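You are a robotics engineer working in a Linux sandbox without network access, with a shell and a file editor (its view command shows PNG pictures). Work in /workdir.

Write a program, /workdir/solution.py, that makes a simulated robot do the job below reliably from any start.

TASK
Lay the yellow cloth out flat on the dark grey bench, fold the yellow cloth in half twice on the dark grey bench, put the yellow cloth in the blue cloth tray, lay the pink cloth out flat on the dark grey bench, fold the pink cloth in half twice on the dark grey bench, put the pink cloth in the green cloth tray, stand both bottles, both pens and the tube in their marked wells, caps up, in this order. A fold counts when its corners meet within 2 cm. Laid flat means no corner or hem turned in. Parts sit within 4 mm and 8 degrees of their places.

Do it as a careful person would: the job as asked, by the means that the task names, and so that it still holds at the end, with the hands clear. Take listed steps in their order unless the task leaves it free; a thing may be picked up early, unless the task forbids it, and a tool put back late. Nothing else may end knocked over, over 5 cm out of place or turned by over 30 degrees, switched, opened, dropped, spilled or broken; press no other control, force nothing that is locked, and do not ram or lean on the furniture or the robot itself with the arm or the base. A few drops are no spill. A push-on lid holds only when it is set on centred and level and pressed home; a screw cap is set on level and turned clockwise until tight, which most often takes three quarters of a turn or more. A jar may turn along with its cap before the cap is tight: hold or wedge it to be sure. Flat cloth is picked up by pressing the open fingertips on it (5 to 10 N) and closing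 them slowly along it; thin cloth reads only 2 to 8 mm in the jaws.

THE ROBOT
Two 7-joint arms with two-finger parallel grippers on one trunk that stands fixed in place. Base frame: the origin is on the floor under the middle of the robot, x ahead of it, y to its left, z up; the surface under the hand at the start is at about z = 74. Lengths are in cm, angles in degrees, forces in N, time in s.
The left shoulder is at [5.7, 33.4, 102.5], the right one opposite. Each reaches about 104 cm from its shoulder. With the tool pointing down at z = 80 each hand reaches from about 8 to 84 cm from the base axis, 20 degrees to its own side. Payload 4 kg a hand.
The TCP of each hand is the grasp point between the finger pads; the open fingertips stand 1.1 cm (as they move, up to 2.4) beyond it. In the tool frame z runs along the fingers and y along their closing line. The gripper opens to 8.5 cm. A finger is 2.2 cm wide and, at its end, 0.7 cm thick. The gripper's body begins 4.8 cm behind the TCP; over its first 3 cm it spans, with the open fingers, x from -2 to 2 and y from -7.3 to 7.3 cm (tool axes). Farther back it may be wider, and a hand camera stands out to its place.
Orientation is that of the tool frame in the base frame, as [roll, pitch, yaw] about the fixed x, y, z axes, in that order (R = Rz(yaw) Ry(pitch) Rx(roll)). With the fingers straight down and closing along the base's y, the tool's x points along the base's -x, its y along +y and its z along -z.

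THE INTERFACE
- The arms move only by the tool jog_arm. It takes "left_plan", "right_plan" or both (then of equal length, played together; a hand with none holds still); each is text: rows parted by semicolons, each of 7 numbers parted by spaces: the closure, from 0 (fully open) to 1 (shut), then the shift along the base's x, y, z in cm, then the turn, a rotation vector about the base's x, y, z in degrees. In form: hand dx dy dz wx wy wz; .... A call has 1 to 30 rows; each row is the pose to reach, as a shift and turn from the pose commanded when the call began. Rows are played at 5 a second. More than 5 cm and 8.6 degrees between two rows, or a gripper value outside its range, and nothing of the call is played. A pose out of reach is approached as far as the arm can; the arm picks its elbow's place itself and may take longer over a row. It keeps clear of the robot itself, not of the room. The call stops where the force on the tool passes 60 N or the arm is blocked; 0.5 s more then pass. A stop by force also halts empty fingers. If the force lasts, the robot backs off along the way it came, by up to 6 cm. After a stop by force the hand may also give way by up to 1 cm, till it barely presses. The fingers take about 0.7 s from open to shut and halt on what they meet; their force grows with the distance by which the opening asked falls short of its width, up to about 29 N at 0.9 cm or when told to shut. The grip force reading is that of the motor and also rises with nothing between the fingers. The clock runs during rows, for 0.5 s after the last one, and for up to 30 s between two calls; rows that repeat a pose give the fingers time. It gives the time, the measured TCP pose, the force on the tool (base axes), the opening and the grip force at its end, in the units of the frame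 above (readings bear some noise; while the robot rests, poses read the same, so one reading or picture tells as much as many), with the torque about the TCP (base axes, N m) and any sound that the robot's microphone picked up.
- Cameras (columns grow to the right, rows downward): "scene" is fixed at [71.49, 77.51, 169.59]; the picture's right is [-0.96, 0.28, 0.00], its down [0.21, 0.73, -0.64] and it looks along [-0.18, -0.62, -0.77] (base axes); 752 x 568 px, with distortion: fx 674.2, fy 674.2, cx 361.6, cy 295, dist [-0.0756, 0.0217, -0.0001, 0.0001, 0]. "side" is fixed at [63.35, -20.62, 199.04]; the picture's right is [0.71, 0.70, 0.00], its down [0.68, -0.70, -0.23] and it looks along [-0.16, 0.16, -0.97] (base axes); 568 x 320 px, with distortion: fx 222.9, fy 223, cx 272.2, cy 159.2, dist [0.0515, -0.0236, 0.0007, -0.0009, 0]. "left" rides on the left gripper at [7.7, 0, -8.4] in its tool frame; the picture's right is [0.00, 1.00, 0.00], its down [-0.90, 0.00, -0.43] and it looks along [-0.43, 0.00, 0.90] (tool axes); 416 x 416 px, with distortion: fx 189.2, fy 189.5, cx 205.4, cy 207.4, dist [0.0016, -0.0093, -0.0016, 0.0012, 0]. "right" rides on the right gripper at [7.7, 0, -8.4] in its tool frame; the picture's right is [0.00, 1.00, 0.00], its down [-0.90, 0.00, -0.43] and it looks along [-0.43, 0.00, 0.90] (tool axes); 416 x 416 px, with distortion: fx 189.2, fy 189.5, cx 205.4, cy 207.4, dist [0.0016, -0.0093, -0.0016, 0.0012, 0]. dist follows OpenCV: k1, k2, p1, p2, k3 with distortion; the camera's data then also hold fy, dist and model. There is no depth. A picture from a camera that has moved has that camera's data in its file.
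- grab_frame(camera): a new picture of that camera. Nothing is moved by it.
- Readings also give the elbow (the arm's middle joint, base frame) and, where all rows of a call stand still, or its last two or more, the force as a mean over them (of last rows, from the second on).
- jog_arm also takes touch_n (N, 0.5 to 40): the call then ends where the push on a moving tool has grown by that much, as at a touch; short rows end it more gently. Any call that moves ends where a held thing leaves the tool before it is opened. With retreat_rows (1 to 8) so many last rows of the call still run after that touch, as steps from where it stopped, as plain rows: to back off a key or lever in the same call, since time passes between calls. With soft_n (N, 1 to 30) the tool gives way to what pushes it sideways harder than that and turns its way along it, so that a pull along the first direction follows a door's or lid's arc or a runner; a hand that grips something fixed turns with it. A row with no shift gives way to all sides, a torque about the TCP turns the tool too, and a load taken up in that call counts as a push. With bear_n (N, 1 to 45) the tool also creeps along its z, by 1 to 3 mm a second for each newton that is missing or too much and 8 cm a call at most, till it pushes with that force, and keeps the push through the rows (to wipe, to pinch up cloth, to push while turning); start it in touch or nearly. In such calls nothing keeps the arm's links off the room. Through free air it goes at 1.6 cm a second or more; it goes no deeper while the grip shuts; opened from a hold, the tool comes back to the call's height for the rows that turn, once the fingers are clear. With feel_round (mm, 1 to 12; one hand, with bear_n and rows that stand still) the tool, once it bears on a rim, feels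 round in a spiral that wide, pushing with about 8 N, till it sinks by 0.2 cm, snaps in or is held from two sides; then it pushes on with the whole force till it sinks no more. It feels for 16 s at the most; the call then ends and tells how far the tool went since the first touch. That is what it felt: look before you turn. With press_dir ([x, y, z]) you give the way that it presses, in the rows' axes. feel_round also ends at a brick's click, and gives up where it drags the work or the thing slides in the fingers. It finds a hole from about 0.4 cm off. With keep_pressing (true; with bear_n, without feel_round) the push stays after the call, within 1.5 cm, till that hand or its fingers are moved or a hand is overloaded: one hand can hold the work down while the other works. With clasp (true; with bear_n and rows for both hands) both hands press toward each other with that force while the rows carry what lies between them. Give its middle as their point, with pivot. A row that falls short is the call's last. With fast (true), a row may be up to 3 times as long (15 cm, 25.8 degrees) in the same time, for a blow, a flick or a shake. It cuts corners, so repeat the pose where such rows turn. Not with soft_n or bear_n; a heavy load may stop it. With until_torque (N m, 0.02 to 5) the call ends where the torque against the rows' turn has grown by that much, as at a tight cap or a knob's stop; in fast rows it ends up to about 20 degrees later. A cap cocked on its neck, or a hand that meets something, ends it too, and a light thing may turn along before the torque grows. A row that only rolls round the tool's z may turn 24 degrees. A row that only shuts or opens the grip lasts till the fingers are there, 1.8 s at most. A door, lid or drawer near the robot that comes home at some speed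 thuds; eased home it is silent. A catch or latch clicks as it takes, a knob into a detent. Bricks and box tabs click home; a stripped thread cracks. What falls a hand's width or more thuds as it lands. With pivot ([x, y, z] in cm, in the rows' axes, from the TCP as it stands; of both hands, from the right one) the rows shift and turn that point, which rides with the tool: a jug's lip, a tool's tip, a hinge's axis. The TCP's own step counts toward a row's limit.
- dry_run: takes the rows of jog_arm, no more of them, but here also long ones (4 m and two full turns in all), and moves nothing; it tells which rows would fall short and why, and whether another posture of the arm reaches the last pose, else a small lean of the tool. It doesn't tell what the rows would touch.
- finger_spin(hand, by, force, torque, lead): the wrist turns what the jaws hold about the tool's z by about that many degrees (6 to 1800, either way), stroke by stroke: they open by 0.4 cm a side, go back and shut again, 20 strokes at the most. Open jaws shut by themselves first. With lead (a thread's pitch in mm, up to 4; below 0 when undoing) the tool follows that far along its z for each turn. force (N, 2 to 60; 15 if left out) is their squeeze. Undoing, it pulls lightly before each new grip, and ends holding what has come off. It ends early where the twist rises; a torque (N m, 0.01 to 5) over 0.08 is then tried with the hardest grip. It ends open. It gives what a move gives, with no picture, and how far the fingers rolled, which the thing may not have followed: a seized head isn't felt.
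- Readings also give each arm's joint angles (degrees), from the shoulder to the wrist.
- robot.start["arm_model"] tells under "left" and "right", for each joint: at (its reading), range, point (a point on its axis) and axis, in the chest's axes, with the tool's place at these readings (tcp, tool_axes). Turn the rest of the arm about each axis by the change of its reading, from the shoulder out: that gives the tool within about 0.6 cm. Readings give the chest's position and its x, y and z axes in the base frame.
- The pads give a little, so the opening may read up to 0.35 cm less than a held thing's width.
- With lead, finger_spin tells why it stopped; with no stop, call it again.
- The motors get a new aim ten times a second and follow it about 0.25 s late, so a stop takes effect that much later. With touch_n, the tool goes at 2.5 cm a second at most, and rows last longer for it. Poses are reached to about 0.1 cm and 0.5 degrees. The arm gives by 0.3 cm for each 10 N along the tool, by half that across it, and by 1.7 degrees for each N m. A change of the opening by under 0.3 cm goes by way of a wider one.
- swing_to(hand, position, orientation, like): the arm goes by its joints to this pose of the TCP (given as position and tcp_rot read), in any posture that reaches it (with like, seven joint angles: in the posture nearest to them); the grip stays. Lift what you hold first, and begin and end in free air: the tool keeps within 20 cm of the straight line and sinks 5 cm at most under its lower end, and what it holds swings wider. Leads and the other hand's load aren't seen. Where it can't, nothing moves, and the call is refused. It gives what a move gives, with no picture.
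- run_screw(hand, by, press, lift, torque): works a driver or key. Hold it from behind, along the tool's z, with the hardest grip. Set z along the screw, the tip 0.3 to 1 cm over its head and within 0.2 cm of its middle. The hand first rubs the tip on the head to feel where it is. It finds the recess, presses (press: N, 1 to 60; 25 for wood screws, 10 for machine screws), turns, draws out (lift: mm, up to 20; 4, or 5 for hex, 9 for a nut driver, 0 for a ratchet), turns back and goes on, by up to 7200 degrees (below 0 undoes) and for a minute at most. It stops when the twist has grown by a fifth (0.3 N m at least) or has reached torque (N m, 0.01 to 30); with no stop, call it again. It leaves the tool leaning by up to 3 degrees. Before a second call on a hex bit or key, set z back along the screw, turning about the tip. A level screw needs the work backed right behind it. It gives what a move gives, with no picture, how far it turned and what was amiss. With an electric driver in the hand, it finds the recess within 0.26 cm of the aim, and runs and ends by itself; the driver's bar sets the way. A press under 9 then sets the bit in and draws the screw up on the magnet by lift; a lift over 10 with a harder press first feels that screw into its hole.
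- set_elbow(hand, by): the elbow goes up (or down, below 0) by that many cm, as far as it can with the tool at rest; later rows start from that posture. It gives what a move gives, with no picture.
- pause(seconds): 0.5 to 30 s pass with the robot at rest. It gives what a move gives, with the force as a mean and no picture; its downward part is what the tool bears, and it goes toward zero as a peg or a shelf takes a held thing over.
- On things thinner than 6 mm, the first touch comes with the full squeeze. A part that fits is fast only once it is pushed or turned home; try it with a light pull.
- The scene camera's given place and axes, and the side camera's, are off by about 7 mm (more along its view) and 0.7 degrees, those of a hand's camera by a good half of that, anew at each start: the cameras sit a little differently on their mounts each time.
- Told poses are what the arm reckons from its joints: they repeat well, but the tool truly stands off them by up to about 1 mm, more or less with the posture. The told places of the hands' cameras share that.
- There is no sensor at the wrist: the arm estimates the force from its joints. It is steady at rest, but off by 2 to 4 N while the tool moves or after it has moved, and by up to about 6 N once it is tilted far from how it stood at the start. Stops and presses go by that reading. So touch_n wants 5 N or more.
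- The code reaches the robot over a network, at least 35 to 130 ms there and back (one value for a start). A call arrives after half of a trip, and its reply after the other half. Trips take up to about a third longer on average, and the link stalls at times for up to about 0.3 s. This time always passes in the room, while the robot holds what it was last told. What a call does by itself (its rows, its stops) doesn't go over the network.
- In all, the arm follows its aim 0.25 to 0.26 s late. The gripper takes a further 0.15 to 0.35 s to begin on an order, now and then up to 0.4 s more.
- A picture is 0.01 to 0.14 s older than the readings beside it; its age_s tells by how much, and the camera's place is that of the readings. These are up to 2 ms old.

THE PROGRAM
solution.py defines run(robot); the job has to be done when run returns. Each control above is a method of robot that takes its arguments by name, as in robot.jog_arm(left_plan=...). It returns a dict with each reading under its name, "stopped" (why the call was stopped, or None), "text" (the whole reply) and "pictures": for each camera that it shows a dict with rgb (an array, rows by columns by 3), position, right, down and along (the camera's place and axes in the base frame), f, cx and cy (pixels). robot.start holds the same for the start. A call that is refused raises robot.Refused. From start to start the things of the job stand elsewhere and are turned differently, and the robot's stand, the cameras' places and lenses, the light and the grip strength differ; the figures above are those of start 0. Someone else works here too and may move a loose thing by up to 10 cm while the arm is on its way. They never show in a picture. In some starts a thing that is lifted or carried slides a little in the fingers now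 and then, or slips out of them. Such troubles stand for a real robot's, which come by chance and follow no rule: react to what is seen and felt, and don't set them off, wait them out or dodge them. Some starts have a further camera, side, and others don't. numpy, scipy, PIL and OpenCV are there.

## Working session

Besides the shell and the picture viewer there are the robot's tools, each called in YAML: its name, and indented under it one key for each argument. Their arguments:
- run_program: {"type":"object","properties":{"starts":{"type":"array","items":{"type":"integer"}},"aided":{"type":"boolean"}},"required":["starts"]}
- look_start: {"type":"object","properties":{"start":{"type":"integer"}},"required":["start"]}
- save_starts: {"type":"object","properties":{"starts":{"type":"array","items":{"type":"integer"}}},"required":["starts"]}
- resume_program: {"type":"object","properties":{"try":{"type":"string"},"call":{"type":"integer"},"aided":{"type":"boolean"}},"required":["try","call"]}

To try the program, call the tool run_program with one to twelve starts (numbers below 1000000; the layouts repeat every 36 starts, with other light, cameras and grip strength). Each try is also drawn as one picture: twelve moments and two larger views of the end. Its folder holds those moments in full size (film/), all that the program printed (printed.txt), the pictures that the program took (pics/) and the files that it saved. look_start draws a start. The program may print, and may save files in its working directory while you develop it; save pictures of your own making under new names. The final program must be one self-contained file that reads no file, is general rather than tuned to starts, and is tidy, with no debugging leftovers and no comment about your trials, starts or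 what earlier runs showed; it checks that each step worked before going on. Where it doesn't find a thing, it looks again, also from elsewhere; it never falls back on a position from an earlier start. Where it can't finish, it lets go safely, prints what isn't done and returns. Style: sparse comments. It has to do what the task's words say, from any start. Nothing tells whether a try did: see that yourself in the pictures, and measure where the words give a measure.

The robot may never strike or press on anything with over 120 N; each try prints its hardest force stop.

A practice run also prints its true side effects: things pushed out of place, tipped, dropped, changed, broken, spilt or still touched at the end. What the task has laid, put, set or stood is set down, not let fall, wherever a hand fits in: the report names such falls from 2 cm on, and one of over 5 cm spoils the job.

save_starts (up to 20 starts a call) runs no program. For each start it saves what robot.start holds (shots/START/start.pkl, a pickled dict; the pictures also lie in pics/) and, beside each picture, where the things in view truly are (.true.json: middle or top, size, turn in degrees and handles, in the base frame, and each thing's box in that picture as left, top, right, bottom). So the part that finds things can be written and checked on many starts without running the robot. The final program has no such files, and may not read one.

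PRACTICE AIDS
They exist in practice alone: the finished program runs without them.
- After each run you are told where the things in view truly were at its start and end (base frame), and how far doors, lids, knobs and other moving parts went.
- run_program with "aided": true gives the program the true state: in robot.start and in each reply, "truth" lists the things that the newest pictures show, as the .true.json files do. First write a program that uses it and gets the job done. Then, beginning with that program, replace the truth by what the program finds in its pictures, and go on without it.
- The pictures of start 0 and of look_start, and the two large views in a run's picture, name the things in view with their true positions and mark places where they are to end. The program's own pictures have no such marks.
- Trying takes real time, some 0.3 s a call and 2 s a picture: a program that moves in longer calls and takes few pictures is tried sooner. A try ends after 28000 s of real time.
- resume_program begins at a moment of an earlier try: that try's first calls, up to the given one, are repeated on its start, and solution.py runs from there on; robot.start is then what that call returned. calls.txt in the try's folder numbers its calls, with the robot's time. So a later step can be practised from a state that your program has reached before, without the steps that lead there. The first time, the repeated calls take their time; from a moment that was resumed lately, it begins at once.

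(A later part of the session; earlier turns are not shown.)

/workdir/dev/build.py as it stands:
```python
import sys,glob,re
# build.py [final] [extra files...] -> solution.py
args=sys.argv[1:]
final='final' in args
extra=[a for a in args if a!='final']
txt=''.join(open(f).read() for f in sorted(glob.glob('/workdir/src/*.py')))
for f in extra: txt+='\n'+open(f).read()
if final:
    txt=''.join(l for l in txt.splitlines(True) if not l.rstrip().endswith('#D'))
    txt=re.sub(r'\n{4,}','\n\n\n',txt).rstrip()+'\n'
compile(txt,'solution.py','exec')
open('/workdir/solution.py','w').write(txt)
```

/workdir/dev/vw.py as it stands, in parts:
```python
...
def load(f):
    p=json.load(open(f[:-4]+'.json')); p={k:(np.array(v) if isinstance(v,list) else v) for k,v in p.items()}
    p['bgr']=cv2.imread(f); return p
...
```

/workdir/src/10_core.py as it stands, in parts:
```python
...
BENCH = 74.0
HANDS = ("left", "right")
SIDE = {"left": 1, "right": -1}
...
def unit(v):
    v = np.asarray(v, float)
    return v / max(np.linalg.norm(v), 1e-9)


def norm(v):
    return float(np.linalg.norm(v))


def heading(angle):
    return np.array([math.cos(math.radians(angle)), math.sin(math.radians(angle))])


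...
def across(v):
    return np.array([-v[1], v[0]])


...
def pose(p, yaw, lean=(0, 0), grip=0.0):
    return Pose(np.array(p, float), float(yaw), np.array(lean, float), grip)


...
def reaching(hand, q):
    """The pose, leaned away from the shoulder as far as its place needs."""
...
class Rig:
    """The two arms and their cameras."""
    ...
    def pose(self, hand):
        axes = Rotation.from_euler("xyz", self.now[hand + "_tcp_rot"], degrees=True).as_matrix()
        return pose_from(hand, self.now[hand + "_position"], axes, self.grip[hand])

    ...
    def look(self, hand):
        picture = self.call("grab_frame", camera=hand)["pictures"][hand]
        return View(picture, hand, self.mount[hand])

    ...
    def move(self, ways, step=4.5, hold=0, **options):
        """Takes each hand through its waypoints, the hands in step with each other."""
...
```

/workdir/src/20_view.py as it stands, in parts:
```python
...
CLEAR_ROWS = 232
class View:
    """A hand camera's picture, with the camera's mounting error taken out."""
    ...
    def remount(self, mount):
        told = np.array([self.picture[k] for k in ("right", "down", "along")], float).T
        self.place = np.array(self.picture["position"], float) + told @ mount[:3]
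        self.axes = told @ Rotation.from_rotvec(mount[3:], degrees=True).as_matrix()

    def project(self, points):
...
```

View /workdir/v/a.png

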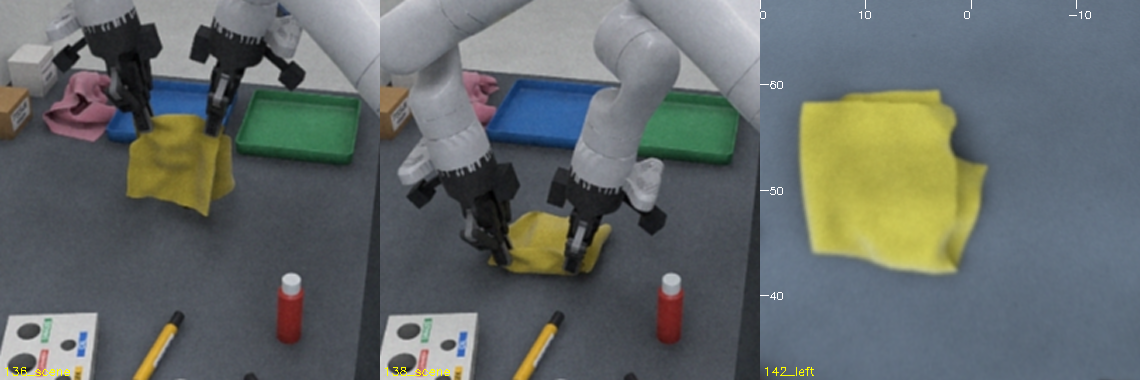

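```bash
cd /workdir
cat > dev/x2.py <<'EOF'
def run(robot):
    rig = Rig(robot)
    views = [View(robot.start["pictures"][h], h, np.zeros(6)) for h in HANDS]
    for x, y, z, yaw, lean in ((48, 19, 106, 235, (0, 0)), (56, 24, 104, 160, (18, 0)), (48, 36, 106, 85, (0, 0))):
        rig.move({h: reaching(h, pose([x, y * SIDE[h], z], yaw * SIDE[h], lean)) for h in HANDS})
        views += [rig.look(h) for h in HANDS]
    pickle.dump([(v.hand, v.picture) for v in views], open("views.pkl", "wb"))
EOF
python3 dev/build.py dev/x2.py; python3 - <<'EOF'
import json,glob
for s in range(36):
    d=json.load(open(f'/workdir/shots/{s}/pics/000_scene.true.json')); d=d['things'] if isinstance(d,dict) else d
    for c in ('left','right','side'):
        try:
            e=json.load(open(f'/workdir/shots/{s}/pics/000_{c}.true.json')); d+=e['things'] if isinstance(e,dict) else e
        except: pass
    T={t['name']:t for t in d if 'centre' in t}; B=[t for t in d if 'bench' in t['name']][0]
    json.dump({**T,'bench':B},open(f'/workdir/shots/{s}/all.json','w'))
    f=lambda n:'%3.0f,%3.0f'%tuple(T[n]['centre'][:2]) if n in T else '   ?   '
    print(s,'bench',B['top'][:2],'blk',f('kit block'),'%4.0f'%T['kit block']['yaw'],'alc',f('alcohol bottle'),'cl',f('cleaner bottle'),'sw',f('swab tube'),'fl',f('flux pen'),'oil',f('oil pen'),'Y',f('yellow cloth'),'P',f('pink cloth'))
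EOF
```

```text
0 bench [58.8, 2.0] blk  64, 34  155 alc  46, 28 cl  41, 14 sw  48, 39 fl  38, 26 oil  28, 31 Y  66, 13 P  61, -4
1 bench [58.8, 2.0] blk  58, 34  -76 alc  48, 48 cl  32, 21 sw  41, 39 fl  47, 26 oil  32, 34 Y  59, 12 P  60, -9
2 bench [63.8, -8.0] blk  56, 26 -105 alc  49,  8 cl  36, 35 sw  41, 10 fl  41, 19 oil  36, 25 Y  70,  3 P  65,-19
3 bench [68.8, -3.0] blk  76, 26  -33 alc  46, 14 cl  53, 30 sw  38, 21 fl  59, 36 oil  53, 20 Y  72,  5 P  74,-12
4 bench [63.8, 2.0] blk  65, 36 -100 alc  52, 34 cl  29, 45 sw  35, 43 fl  45, 38 oil  37, 34 Y  62, 11 P  69,-10
5 bench [58.8, -3.0] blk  61, 27 -175 alc  50, 45 cl  41, 38 sw  43, 31 fl  38, 27 oil  33, 32 Y  56,  6 P  60,-13
6 bench [63.8, 2.0] blk  68, 34    8 alc  45, 14 cl  53, 43 sw  44, 24 fl  50, 30 oil  38, 39 Y  67, 10 P  72, -8
7 bench [58.8, -3.0] blk  72, 30  -15 alc  43, 37 cl  50, 16 sw  44, 20 fl  37, 34 oil  30, 17 Y  55, 10 P  61,-14
8 bench [63.8, -8.0] blk  69, 22   69 alc  32, 24 cl  45,  2 sw  39, 36 fl  46, 28 oil  47, 13 Y  73,  1 P  65,-21
9 bench [63.8, -3.0] blk  66, 35   72 alc  31, 31 cl  53, 32 sw  38,  2 fl  54, 17 oil  37, 22 Y  69,  8 P  63,-13
10 bench [53.8, -3.0] blk  49, 28  165 alc  26, 42 cl  29,  1 sw  31, 12 fl  35, 29 oil  26, 22 Y  54,  5 P  52,-13
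11 bench [53.8, -13.0] blk  65, 13  171 alc  46, 27 cl  27,  7 sw  51, 14 fl  39, 10 oil  26, 19 Y  50, -2 P  59,-24
12 bench [58.8, -13.0] blk  69, 22   -5 alc  45,  6 cl  54, 24 sw  46, -1 fl  43, 19 oil  38, 25 Y  66, -2 P  64,-21
13 bench [63.8, 2.0] blk  55, 28   -4 alc  65, 44 cl  59, 44 sw  50, 39 fl  42, 26 oil  34, 26 Y  65, 12 P  65, -8
14 bench [63.8, -13.0] blk  68, 18  -92 alc  54, 13 cl  48, 13 sw  53, 25 fl  42, 19 oil  35, 25 Y  66,  2 P  59,-23
15 bench [68.8, -8.0] blk  68, 26  141 alc  59,  2 cl  49, 14 sw  40, 13 fl  46, 30 oil  39, 28 Y  74,  5 P  68,-13
16 bench [58.8, -3.0] blk  63, 26  -52 alc  43, 31 cl  36, 41 sw  44, 18 fl  36, 30 oil  27, 32 Y  60,  5 P  60,-13
17 bench [58.8, -8.0] blk  71, 20    0 alc  37, 36 cl  48, 32 sw  42,  6 fl  35, 18 oil  27, 24 Y  60,  2 P  67,-16
18 bench [58.8, 2.0] blk  73, 31 -165 alc  43, 28 cl  44, 42 sw  44, 20 fl  36, 27 oil  28, 32 Y  66, 11 P  57, -9
19 bench [53.8, -8.0] blk  61, 20   -4 alc  37, 18 cl  43, 25 sw  31, 29 fl  31, 18 oil  26, 22 Y  55,  2 P  58,-17
20 bench [68.8, 2.0] blk  64, 33  170 alc  56, 17 cl  51, 30 sw  50, 40 fl  45, 29 oil  38, 26 Y  68, 14 P  69, -8
21 bench [63.8, -8.0] blk  69, 21  -84 alc  46, 10 cl  58, 27 sw  51,  9 fl  42, 31 oil  34, 15 Y  65,  2 P  62,-17
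22 bench [58.8, 2.0] blk  67, 37   48 alc  31, 21 cl  39, 11 sw  42, 42 fl  46, 32 oil  38, 24 Y  65, 10 P  66, -9
23 bench [68.8, -8.0] blk  71, 17 -176 alc  56, 14 cl  50, 14 sw  75, 36 fl  52, 26 oil  39, 28 Y  69, -0 P  73,-18
24 bench [63.8, -3.0] blk  66, 28 -100 alc  49, 13 cl  49, 37 sw  67, 42 fl  53, 26 oil  41, 19 Y  68,  8 P  68,-11
25 bench [58.8, -3.0] blk  55, 26 -158 alc  33, 14 cl  50,  5 sw  34, 41 fl  41, 28 oil  34, 24 Y  65,  6 P  59,-13
26 bench [58.8, -3.0] blk  68, 33  110 alc  34,  4 cl  50, 40 sw  31, 15 fl  43, 29 oil  34, 26 Y  66,  5 P  66,-12
27 bench [63.8, -8.0] blk  56, 25 -105 alc  52, 12 cl  38,  7 sw  38, 32 fl  42, 25 oil  32, 21 Y  73,  0 P  66,-18
28 bench [63.8, 7.0] blk  70, 35  -90 alc  56, 51 cl  39, 29 sw  58, 35 fl  41, 39 oil  48, 27 Y  68, 15 P  64, -1
29 bench [68.8, 7.0] blk  73, 40 -119 alc  40, 50 cl  58, 38 sw  58, 31 fl  48, 43 oil  40, 29 Y  73, 18 P  69, -3
30 bench [53.8, -3.0] blk  62, 26  133 alc  44, 43 cl  33, 16 sw  41, 26 fl  34, 26 oil  28, 34 Y  50,  7 P  62,-11
31 bench [63.8, -8.0] blk  62, 24 -117 alc  34, 10 cl  35, 37 sw  50, 33 fl  43, 24 oil  49, 21 Y  71,  1 P  64,-17
32 bench [53.8, -3.0] blk  51, 32  -90 alc  41,  7 cl  29,  6 sw  31, 42 fl  21, 20 oil  26, 31 Y  58,  6 P  60,-13
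33 bench [58.8, 2.0] blk  66, 33 -104 alc  47, 34 cl  45, 12 sw  32, 40 fl  44, 22 oil  29, 29 Y  58, 10 P  57, -5
34 bench [53.8, -3.0] blk  45, 45  -94 alc  42, 20 cl  42, 30 sw  30, 15 fl  32, 31 oil  23, 23 Y  59, 10 P  62,-14
35 bench [58.8, 7.0] blk  55, 38 -107 alc  47, 23 cl  40, 51 sw  44, 32 fl  36, 36 oil  26, 36 Y  63, 16 P  56, -3
```

run_program:
  starts: [0,3,7,12,18,22]
  aided: true

```text
start 0: the program ran to its end; ended at 13 s after 10 calls; force stops 0; side effects: none; picture: runs/034_start0/film.png
truly, at the start (base frame, cm): yellow cloth middle [65.5, 12.8, 75.8], its own corners [[56.6, 15.6, 74.1], [57.1, 6.7, 74.1], [74.3, 15.6, 74.1], [64.3, 20.7, 74.1]], 31% lying open; dark grey bench top [58.8, 2.0, 74.0], turned -90.0 degrees; blue cloth tray top [59.3, -29.5, 74.4], turned -90.0 degrees; pink cloth middle [60.6, -3.7, 75.7], its own corners [[51.7, -8.4, 74.1], [58.9, -5.7, 74.1], [71.0, -10.6, 74.1], [59.5, -7.8, 75.7]], 31% lying open; green cloth tray top [36.8, -29.5, 74.4], turned -90.0 degrees; kit block middle [64.0, 34.1, 75.5], turned 155.0 degrees; alcohol bottle middle [45.9, 27.9, 78.7], turned -87.0 degrees; cleaner bottle middle [41.4, 14.5, 78.7], turned 42.0 degrees; swab tube middle [48.3, 39.4, 78.1], turned -170.0 degrees; flux pen middle [38.0, 25.9, 74.8], turned 15.0 degrees; oil pen middle [28.2, 31.4, 74.8], turned -4.0 degrees; green cloth tray middle [36.8, -29.5, 75.2], turned -90.0 degrees; blue cloth tray middle [59.3, -29.5, 75.2], turned -90.0 degrees; black plug middle [50.3, 61.3, 74.6], turned -90.0 degrees
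truly, at the end (base frame, cm): yellow cloth middle [65.5, 12.8, 75.8], its own corners [[56.6, 15.6, 74.1], [57.1, 6.7, 74.1], [74.3, 15.6, 74.1], [64.3, 20.7, 74.1]], 31% lying open; dark grey bench top [58.8, 2.0, 74.0], turned -90.0 degrees; blue cloth tray top [59.3, -29.5, 74.4], turned -90.0 degrees; pink cloth middle [60.6, -3.7, 75.7], its own corners [[51.7, -8.4, 74.1], [58.9, -5.7, 74.1], [71.0, -10.6, 74.1], [59.5, -7.8, 75.7]], 31% lying open; green cloth tray top [36.8, -29.5, 74.4], turned -90.0 degrees; kit block middle [64.0, 34.1, 75.5], turned 155.0 degrees; alcohol bottle middle [45.9, 27.9, 78.7], turned -87.0 degrees; cleaner bottle middle [41.4, 14.5, 78.7], turned 42.0 degrees; swab tube middle [48.3, 39.4, 78.1], turned -170.0 degrees; flux pen middle [38.0, 25.9, 74.8], turned 15.0 degrees; oil pen middle [28.2, 31.4, 74.8], turned -4.0 degrees; green cloth tray middle [36.8, -29.5, 75.2], turned -90.0 degrees; blue cloth tray middle [59.3, -29.5, 75.2], turned -90.0 degrees; black plug middle [50.3, 61.3, 74.6], turned -90.0 degrees; black test lead middle [37.1, 64.5, 74.3]; black plug middle [50.3, 67.7, 74.6], turned -90.0 degrees

start 3: the program ran to its end; ended at 14 s after 10 calls; force stops 0; side effects: none; picture: runs/034_start3/film.png
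truly, at the start (base frame, cm): yellow cloth middle [72.4, 5.1, 75.9], its own corners [[64.2, 9.8, 74.1], [66.2, 0.5, 74.4], [80.1, 4.9, 74.2], [72.9, 12.6, 74.6]], 30% lying open; dark grey bench top [68.8, -3.0, 74.0], turned -90.0 degrees; blue cloth tray top [69.3, -34.5, 74.4], turned -90.0 degrees; pink cloth middle [74.0, -11.5, 75.8], its own corners [[65.5, -16.7, 74.1], [72.8, -13.8, 74.1], [86.0, -13.6, 74.1], [73.5, -16.3, 76.3]], 30% lying open; green cloth tray top [46.8, -34.5, 74.4], turned -90.0 degrees; kit block middle [75.6, 25.5, 75.5], turned -33.0 degrees; alcohol bottle middle [45.9, 13.7, 78.7], turned 42.0 degrees; cleaner bottle middle [53.4, 30.3, 78.7], turned 96.0 degrees; swab tube middle [38.3, 20.8, 78.1], turned 47.0 degrees; flux pen middle [59.4, 35.8, 74.8], turned 12.0 degrees; oil pen middle [53.2, 19.7, 74.8], turned 8.0 degrees; green cloth tray middle [46.8, -34.5, 75.2], turned -90.0 degrees; blue cloth tray middle [69.3, -34.5, 75.2], turned -90.0 degrees
truly, at the end (base frame, cm): yellow cloth middle [72.4, 5.1, 75.9], its own corners [[64.2, 9.8, 74.1], [66.2, 0.5, 74.4], [80.1, 4.9, 74.2], [72.9, 12.6, 74.6]], 30% lying open; dark grey bench top [68.8, -3.0, 74.0], turned -90.0 degrees; blue cloth tray top [69.3, -34.5, 74.4], turned -90.0 degrees; pink cloth middle [74.0, -11.5, 75.8], its own corners [[65.5, -16.7, 74.1], [72.8, -13.8, 74.1], [86.0, -13.6, 74.1], [73.5, -16.3, 76.3]], 30% lying open; green cloth tray top [46.8, -34.5, 74.4], turned -90.0 degrees; kit block middle [75.6, 25.5, 75.5], turned -33.0 degrees; alcohol bottle middle [45.9, 13.7, 78.7], turned 42.0 degrees; cleaner bottle middle [53.4, 30.3, 78.7], turned 96.0 degrees; swab tube middle [38.3, 20.8, 78.1], turned 47.0 degrees; flux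 pen middle [59.4, 35.8, 74.8], turned 12.0 degrees; oil pen middle [53.2, 19.7, 74.8], turned 8.0 degrees; green cloth tray middle [46.8, -34.5, 75.2], turned -90.0 degrees; blue cloth tray middle [69.3, -34.5, 75.2], turned -90.0 degrees; black plug middle [60.4, 56.3, 74.6], turned -90.0 degrees; black test lead middle [47.1, 59.5, 74.3]; black plug middle [60.4, 62.7, 74.6], turned -90.0 degrees

start 7: the program ran to its end; ended at 13 s after 10 calls; force stops 0; side effects: none; picture: runs/034_start7/film.png
truly, at the start (base frame, cm): yellow cloth middle [55.3, 9.7, 76.0], its own corners [[48.7, 14.7, 74.4], [53.5, 5.9, 74.1], [64.6, 13.9, 74.1], [52.1, 16.9, 76.2]], 27% lying open; dark grey bench top [58.8, -3.0, 74.0], turned -90.0 degrees; blue cloth tray top [59.3, -34.5, 74.4], turned -90.0 degrees; pink cloth middle [61.3, -13.6, 75.6], its own corners [[52.6, -17.3, 74.1], [59.6, -15.8, 74.1], [70.9, -19.2, 74.1], [60.3, -15.1, 74.3]], 31% lying open; green cloth tray top [36.8, -34.5, 74.4], turned -90.0 degrees; kit block middle [72.2, 30.4, 75.5], turned -15.0 degrees; alcohol bottle middle [43.0, 37.4, 78.7], turned 168.0 degrees; cleaner bottle middle [50.5, 16.1, 78.7], turned 69.0 degrees; swab tube middle [44.4, 19.9, 78.1], turned 42.0 degrees; flux pen middle [36.7, 33.9, 74.8], turned 11.0 degrees; oil pen middle [29.6, 17.4, 74.8], turned 32.0 degrees; blue cloth tray middle [59.3, -34.5, 75.2], turned -90.0 degrees; green cloth tray middle [36.8, -34.5, 75.2], turned -90.0 degrees
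truly, at the end (base frame, cm): yellow cloth middle [55.3, 9.7, 76.0], its own corners [[48.7, 14.7, 74.4], [53.5, 5.9, 74.1], [64.6, 13.9, 74.1], [52.1, 16.9, 76.2]], 27% lying open; dark grey bench top [58.8, -3.0, 74.0], turned -90.0 degrees; blue cloth tray top [59.3, -34.5, 74.4], turned -90.0 degrees; pink cloth middle [61.3, -13.6, 75.6], its own corners [[52.6, -17.3, 74.1], [59.6, -15.8, 74.1], [70.9, -19.2, 74.1], [60.3, -15.1, 74.3]], 31% lying open; green cloth tray top [36.8, -34.5, 74.4], turned -90.0 degrees; kit block middle [72.2, 30.4, 75.5], turned -15.0 degrees; alcohol bottle middle [43.0, 37.4, 78.7], turned 168.0 degrees; cleaner bottle middle [50.5, 16.1, 78.7], turned 69.0 degrees; swab tube middle [44.4, 19.9, 78.1], turned 42.0 degrees; flux pen middle [36.7, 33.9, 74.8], turned 11.0 degrees; oil pen middle [29.6, 17.4, 74.8], turned 32.0 degrees; green cloth tray middle [36.8, -34.5, 75.2], turned -90.0 degrees; blue cloth tray middle [59.3, -34.5, 75.2], turned -90.0 degrees; black plug middle [50.4, 56.3, 74.6], turned -90.0 degrees; black test lead middle [37.1, 59.5, 74.3]; black plug middle [50.4, 62.7, 74.6], turned -90.0 degrees

start 12: the program ran to its end; ended at 13 s after 10 calls; force stops 0; side effects: none; picture: runs/034_start12/film.png
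truly, at the start (base frame, cm): yellow cloth middle [66.0, -1.6, 75.9], its own corners [[56.6, 0.0, 74.1], [63.9, -7.2, 74.1], [71.3, 2.6, 74.1], [63.7, 6.5, 74.2]], 31% lying open; dark grey bench top [58.8, -13.0, 74.0], turned -90.0 degrees; blue cloth tray top [59.3, -44.5, 74.4], turned -90.0 degrees; pink cloth middle [64.2, -21.2, 75.7], its own corners [[53.8, -22.5, 74.1], [62.8, -22.6, 74.1], [72.2, -30.1, 74.3], [63.6, -24.1, 75.0]], 30% lying open; green cloth tray top [36.8, -44.5, 74.4], turned -90.0 degrees; kit block middle [68.6, 21.8, 75.5], turned -5.0 degrees; alcohol bottle middle [44.6, 6.4, 78.7], turned 11.0 degrees; cleaner bottle middle [54.5, 23.6, 78.7], turned 74.0 degrees; swab tube middle [46.4, -1.3, 78.1], turned 65.0 degrees; flux pen middle [43.3, 19.3, 74.8], turned 13.0 degrees; oil pen middle [38.2, 24.7, 74.8], turned 0.0 degrees; blue cloth tray middle [59.3, -44.5, 75.2], turned -90.0 degrees; green cloth tray middle [36.8, -44.5, 75.2], turned -90.0 degrees
truly, at the end (base frame, cm): yellow cloth middle [66.0, -1.6, 75.9], its own corners [[56.6, 0.0, 74.1], [63.9, -7.2, 74.1], [71.3, 2.6, 74.1], [63.7, 6.5, 74.2]], 31% lying open; dark grey bench top [58.8, -13.0, 74.0], turned -90.0 degrees; blue cloth tray top [59.3, -44.5, 74.4], turned -90.0 degrees; pink cloth middle [64.2, -21.2, 75.7], its own corners [[53.8, -22.5, 74.1], [62.8, -22.6, 74.1], [72.2, -30.1, 74.3], [63.6, -24.1, 75.0]], 30% lying open; green cloth tray top [36.8, -44.5, 74.4], turned -90.0 degrees; kit block middle [68.6, 21.8, 75.5], turned -5.0 degrees; alcohol bottle middle [44.6, 6.4, 78.7], turned 11.0 degrees; cleaner bottle middle [54.5, 23.6, 78.7], turned 74.0 degrees; swab tube middle [46.4, -1.3, 78.1], turned 65.0 degrees; flux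 pen middle [43.3, 19.3, 74.8], turned 13.0 degrees; oil pen middle [38.2, 24.7, 74.8], turned 0.0 degrees; black plug middle [50.4, 46.3, 74.6], turned -90.0 degrees; green cloth tray middle [36.8, -44.5, 75.2], turned -90.0 degrees; blue cloth tray middle [59.3, -44.5, 75.2], turned -90.0 degrees; black plug middle [50.4, 52.7, 74.6], turned -90.0 degrees; black test lead middle [37.1, 49.5, 74.3]

start 18: the program ran to its end; ended at 14 s after 10 calls; force stops 0; side effects: none; picture: runs/034_start18/film.png
truly, at the start (base frame, cm): yellow cloth middle [65.9, 11.1, 75.8], its own corners [[57.0, 13.4, 74.1], [65.3, 7.0, 74.1], [73.4, 15.5, 74.1], [63.0, 18.3, 75.2]], 28% lying open; dark grey bench top [58.8, 2.0, 74.0], turned -90.0 degrees; blue cloth tray top [59.3, -29.5, 74.4], turned -90.0 degrees; pink cloth middle [56.9, -8.6, 75.6], its own corners [[49.3, -13.7, 74.1], [56.6, -11.4, 74.1], [65.7, -15.5, 74.1], [56.5, -12.4, 75.3]], 30% lying open; green cloth tray top [36.8, -29.5, 74.4], turned -90.0 degrees; kit block middle [73.4, 31.1, 75.5], turned -165.0 degrees; alcohol bottle middle [42.7, 27.7, 78.7], turned -8.0 degrees; cleaner bottle middle [44.1, 42.5, 78.7], turned 66.0 degrees; swab tube middle [43.6, 20.1, 78.1], turned 14.0 degrees; flux pen middle [36.0, 26.7, 74.8], turned 9.0 degrees; oil pen middle [28.4, 31.6, 74.8], turned 3.0 degrees; green cloth tray middle [36.8, -29.5, 75.2], turned -90.0 degrees; blue cloth tray middle [59.3, -29.5, 75.2], turned -90.0 degrees
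truly, at the end (base frame, cm): yellow cloth middle [65.9, 11.1, 75.8], its own corners [[57.0, 13.4, 74.1], [65.3, 7.0, 74.1], [73.4, 15.5, 74.1], [63.0, 18.3, 75.2]], 28% lying open; dark grey bench top [58.8, 2.0, 74.0], turned -90.0 degrees; blue cloth tray top [59.3, -29.5, 74.4], turned -90.0 degrees; pink cloth middle [56.9, -8.6, 75.6], its own corners [[49.3, -13.7, 74.1], [56.6, -11.4, 74.1], [65.7, -15.5, 74.1], [56.5, -12.4, 75.3]], 30% lying open; green cloth tray top [36.8, -29.5, 74.4], turned -90.0 degrees; kit block middle [73.4, 31.1, 75.5], turned -165.0 degrees; alcohol bottle middle [42.7, 27.7, 78.7], turned -8.0 degrees; cleaner bottle middle [44.1, 42.5, 78.7], turned 66.0 degrees; swab tube middle [43.6, 20.1, 78.1], turned 14.0 degrees; flux pen middle [36.0, 26.7, 74.8], turned 9.0 degrees; oil pen middle [28.4, 31.6, 74.8], turned 3.0 degrees; green cloth tray middle [36.8, -29.5, 75.2], turned -90.0 degrees; blue cloth tray middle [59.3, -29.5, 75.2], turned -90.0 degrees; black plug middle [50.3, 61.3, 74.6], turned -90.0 degrees; black test lead middle [37.1, 64.5, 74.3]; black plug middle [50.3, 67.7, 74.6], turned -90.0 degrees

start 22: the program ran to its end; ended at 13 s after 10 calls; force stops 0; side effects: none; picture: runs/034_start22/film.png
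truly, at the start (base frame, cm): yellow cloth middle [64.6, 10.0, 75.6], its own corners [[55.2, 12.3, 74.1], [56.8, 5.3, 74.1], [71.1, 10.2, 74.1], [66.3, 19.8, 74.1]], 36% lying open; dark grey bench top [58.8, 2.0, 74.0], turned -90.0 degrees; blue cloth tray top [59.3, -29.5, 74.4], turned -90.0 degrees; pink cloth middle [65.9, -9.3, 75.8], its own corners [[56.0, -13.0, 74.1], [63.3, -11.0, 74.1], [76.9, -12.1, 74.1], [63.7, -13.9, 76.3]], 26% lying open; green cloth tray top [36.8, -29.5, 74.4], turned -90.0 degrees; kit block middle [67.1, 36.7, 75.5], turned 48.0 degrees; alcohol bottle middle [31.3, 21.3, 78.7], turned 82.0 degrees; cleaner bottle middle [39.4, 11.2, 78.7], turned 143.0 degrees; swab tube middle [42.4, 41.7, 78.1], turned -159.0 degrees; flux pen middle [45.6, 31.8, 74.8], turned 34.0 degrees; oil pen middle [37.6, 23.6, 74.8], turned -8.0 degrees; blue cloth tray middle [59.3, -29.5, 75.2], turned -90.0 degrees; green cloth tray middle [36.8, -29.5, 75.2], turned -90.0 degrees; black plug middle [50.4, 61.3, 74.6], turned -90.0 degrees; tissue box middle [88.3, -22.0, 76.7], turned -91.0 degrees
truly, at the end (base frame, cm): yellow cloth middle [64.6, 10.0, 75.6], its own corners [[55.2, 12.3, 74.1], [56.8, 5.3, 74.1], [71.1, 10.2, 74.1], [66.3, 19.8, 74.1]], 36% lying open; dark grey bench top [58.8, 2.0, 74.0], turned -90.0 degrees; blue cloth tray top [59.3, -29.5, 74.4], turned -90.0 degrees; pink cloth middle [65.9, -9.3, 75.8], its own corners [[56.0, -13.0, 74.1], [63.3, -11.0, 74.1], [76.9, -12.1, 74.1], [63.7, -13.9, 76.3]], 26% lying open; green cloth tray top [36.8, -29.5, 74.4], turned -90.0 degrees; kit block middle [67.1, 36.7, 75.5], turned 48.0 degrees; alcohol bottle middle [31.3, 21.3, 78.7], turned 82.0 degrees; cleaner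 bottle middle [39.4, 11.2, 78.7], turned 143.0 degrees; swab tube middle [42.4, 41.7, 78.1], turned -159.0 degrees; flux pen middle [45.6, 31.8, 74.8], turned 34.0 degrees; oil pen middle [37.6, 23.6, 74.8], turned -8.0 degrees; blue cloth tray middle [59.3, -29.5, 75.2], turned -90.0 degrees; green cloth tray middle [36.8, -29.5, 75.2], turned -90.0 degrees; black plug middle [50.4, 61.3, 74.6], turned -90.0 degrees; black test lead middle [37.1, 64.5, 74.3]; black plug middle [50.4, 67.7, 74.6], turned -90.0 degrees
```

```bash
cd /workdir; cat >> src/20_view.py <<'EOF'
    def from_above(self, image, corner, shape, cell, z):
        """The image as a map of the level z (rows along x, columns along y), and where it shows that level."""
        points = corner + cell * np.moveaxis(np.indices(shape), 0, -1)
        uv = self.project(np.dstack([points, np.full(shape, z)])).astype(np.float32)
        seen = (uv.min(-1) > 2) & (uv[..., 0] < image.shape[1] - 3) & (uv[..., 1] < CLEAR_ROWS)
        return cv2.remap(image, uv[..., 0], uv[..., 1], cv2.INTER_LINEAR), seen


def calibrate(views):
    """The camera's offset from its told place that makes the rays to like marks in the views meet."""
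    corner, shape, cell, z = np.array([10.0, -70.0]), (450, 700), 0.2, BENCH + 1
    maps = []
    for view in views:
        light = np.log(view.rgb.astype(np.float32).mean(2) + 10)
        light, seen = view.from_above(light, corner, shape, cell, z)
        detail = cv2.GaussianBlur(light, (0, 0), 1) - cv2.GaussianBlur(light, (0, 0), 12)
        maps.append((np.clip(128 + 110 * detail, 0, 255).astype(np.uint8), cv2.erode(seen.astype(np.uint8), np.ones((21, 21)))))
    pairs = []
    for i, j in itertools.permutations(range(len(views)), 2):
        (first, seen_first), (second, seen_second) = maps[i], maps[j]
        marks = cv2.goodFeaturesToTrack(first, 120, 0.03, 6, mask=seen_first & seen_second, blockSize=7)
        if marks is None:
            continue
        there, found, misfit = cv2.calcOpticalFlowPyrLK(first, second, marks, None, winSize=(13, 13), maxLevel=2)
        back = cv2.calcOpticalFlowPyrLK(second, first, there, None, winSize=(13, 13), maxLevel=2)[0]
        good = (found[:, 0] == 1) & (np.linalg.norm(back - marks, axis=-1)[:, 0] < 0.4) & (misfit[:, 0] < 12)
        if good.any():
            places = [np.column_stack([corner + cell * m[good, 0, ::-1], np.full(good.sum(), z)]) for m in (marks, there)]
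            pairs.append((views[i], views[i].project(places[0]), views[j], views[j].project(places[1])))

    def misses(mount):
        for view in views:
            view.remount(mount)
        gaps = [mount / 0.25 * 0.05]
        for first, pixels, second, others in pairs:
            rays, base = first.rays(pixels), second.place - first.place
            normal = np.cross(rays, base)
            other = second.rays(others)
            gap = np.sum(normal * other, 1) / np.linalg.norm(normal, axis=1) / np.linalg.norm(other, axis=1)
            gaps.append(gap * (second.place[2] - z))
        return np.concatenate(gaps)

    mount = np.zeros(6)
    for scale in (0.3, 0.1, 0.05):
        mount = least_squares(misses, mount, loss="cauchy", f_scale=scale).x
    left = misses(mount)
    log("mount", mount, "marks", len(left), "median gap", float(np.median(np.abs(left))))  #D
    return mount

EOF
cat > dev/lib.py <<'EOF'
import sys,glob,json,pickle,os,numpy as np,cv2
os.chdir('/workdir/v')
exec(''.join(open(f).read() for f in sorted(glob.glob('/workdir/src/*.py'))))
def log(*a): print(*[np.round(x, 2).tolist() if isinstance(x, (np.ndarray, float)) else x for x in a])
def loadpic(f):
    p=json.load(open(f[:-4]+'.json')); p['rgb']=np.ascontiguousarray(cv2.imread(f)[...,::-1]); return p
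def truth(s): return json.load(open(f'/workdir/shots/{s%36}/all.json'))
def survey(run,hand):
    vs=[View(p,h,np.zeros(6)) for h,p in pickle.load(open(f'/workdir/runs/{run}/views.pkl','rb')) if h==hand]
    return vs
def save(im,name='a'):
    cv2.imwrite(f'/workdir/v/{name}.png',im[...,::-1] if im.ndim==3 else im)
EOF
cat > dev/t1.py <<'EOF'
exec(open('/workdir/dev/lib.py').read())
ims=[]
for s in (0,3,7,12,18,22):
    T=truth(s)
    for h in HANDS:
        vs=survey(f'034_start{s}',h)
        t=time.time(); m=calibrate(vs)
        for k in range(4):
            if k==0: continue
        if h=='left':
            c=np.array(T['kit block']['centre']); a=T['kit block']['yaw']
            g=np.moveaxis(np.indices((200,260)),0,-1)*0.075-[7.5,9.75]
            P=c[:2]+g[...,1:]*heading(a)-g[...,:1]*across(heading(a))
            row=[]
            for v in vs:
                uv=v.project(np.dstack([P,np.full(P.shape[:2],77.0)])).astype(np.float32)
                im=cv2.remap(v.rgb,uv[...,0],uv[...,1],cv2.INTER_CUBIC)
                cv2.rectangle(im,(int(1.25/.075),int(2/.075)),(int(18.25/.075),int(13/.075)),(255,0,255))
                row.append(im)
            ims.append(np.hstack(row))
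save(np.vstack(ims))
EOF
python3 dev/t1.py
```

```text
mount [0.2, 0.37, -0.93, 0.46, -0.1, -0.15] marks 283 median gap 0.03
mount [0.04, 0.06, -0.16, -0.7, -0.11, -0.05] marks 101 median gap 0.03
mount [-0.28, 0.13, 0.24, -0.23, -0.0, 0.14] marks 124 median gap 0.03
mount [0.12, 0.02, 0.53, -0.11, -0.3, 0.19] marks 79 median gap 0.04
mount [0.36, 0.27, 0.29, -0.25, -0.4, -0.06] marks 108 median gap 0.03
mount [-0.05, -0.42, -0.68, -0.05, -0.41, -0.04] marks 133 median gap 0.06
mount [-0.03, 0.07, -0.11, -0.19, 0.09, 0.44] marks 184 median gap 0.03
mount [-0.11, 0.3, -0.4, 0.12, -0.1, -0.13] marks 161 median gap 0.05
mount [-0.08, 0.13, -0.9, 0.34, 0.09, -0.54] marks 216 median gap 0.04
mount [-0.3, -0.0, 0.26, 0.54, -0.01, -0.19] marks 131 median gap 0.06
mount [-0.32, 0.14, 0.06, 0.15, 0.17, 0.26] marks 207 median gap 0.03
mount [-0.11, 0.14, -0.56, -0.11, -0.16, 0.05] marks 132 median gap 0.04
```

View /workdir/v/a.png

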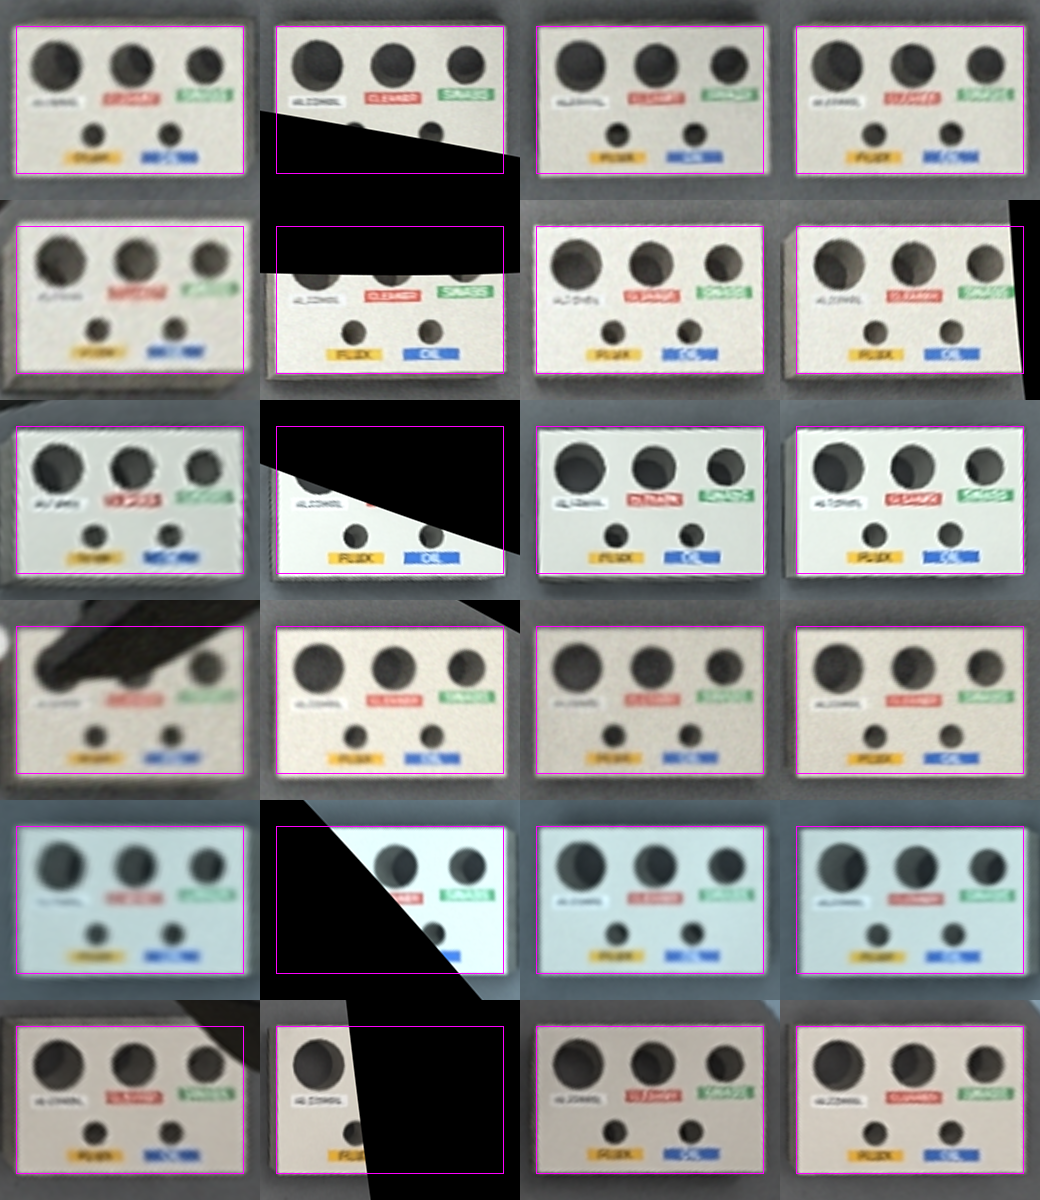

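```bash
cd /workdir; cat > dev/t2.py <<'EOF'
exec(open('/workdir/dev/lib.py').read())
rows=[]
for s in (0,7,12):
    T=truth(s); vs=survey(f'034_start{s}','left'); calibrate(vs)
    sc=View(loadpic(f'/workdir/shots/{s}/pics/000_scene.png'),'scene',np.zeros(6))
    row=[]
    for n in ('alcohol bottle','cleaner bottle','swab tube','flux pen','oil pen'):
        c=np.array(T[n]['centre'])
        # vertical plane through the item facing the camera
        best=None
        for v in vs:
            u=v.project(c)
            d=c-v.place; ang=np.degrees(np.arctan2(norm(d[:2]),-d[2]))
            if 25<u[0]<390 and 25<u[1]<215 and (best is None or (ang>best[0] if 'pen' not in n else norm(d)<-best[0])): best=(ang if 'pen' not in n else -norm(d),v)
        for v in (best[1],sc):
            g=np.moveaxis(np.indices((280,120)),0,-1)*0.05-[7,3]
            if 'pen' in n:
                a=np.append(heading(T[n]['yaw']+90),0); b=np.append(heading(T[n]['yaw']),0)
            else:
                a=np.array([0,0,-1.]); b=np.append(across(unit((c-v.place)[:2])),0)
            P=c+g[...,:1]*a+g[...,1:]*b
            uv=v.project(P).astype(np.float32)
            im=cv2.remap(v.rgb,uv[...,0],uv[...,1],cv2.INTER_CUBIC)
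            for k in range(0,280,20): cv2.line(im,(0,k),(6,k),(255,255,0))
            for k in range(0,120,20): cv2.line(im,(k,0),(k,6),(255,255,0))
            row.append(im)
    rows.append(np.hstack(row))
save(np.vstack(rows))
EOF
python3 dev/t2.py
```

```text
mount [0.2, 0.37, -0.93, 0.46, -0.1, -0.15] marks 283 median gap 0.03
mount [0.36, 0.27, 0.29, -0.25, -0.4, -0.06] marks 108 median gap 0.03
mount [-0.03, 0.07, -0.11, -0.19, 0.09, 0.44] marks 184 median gap 0.03
```

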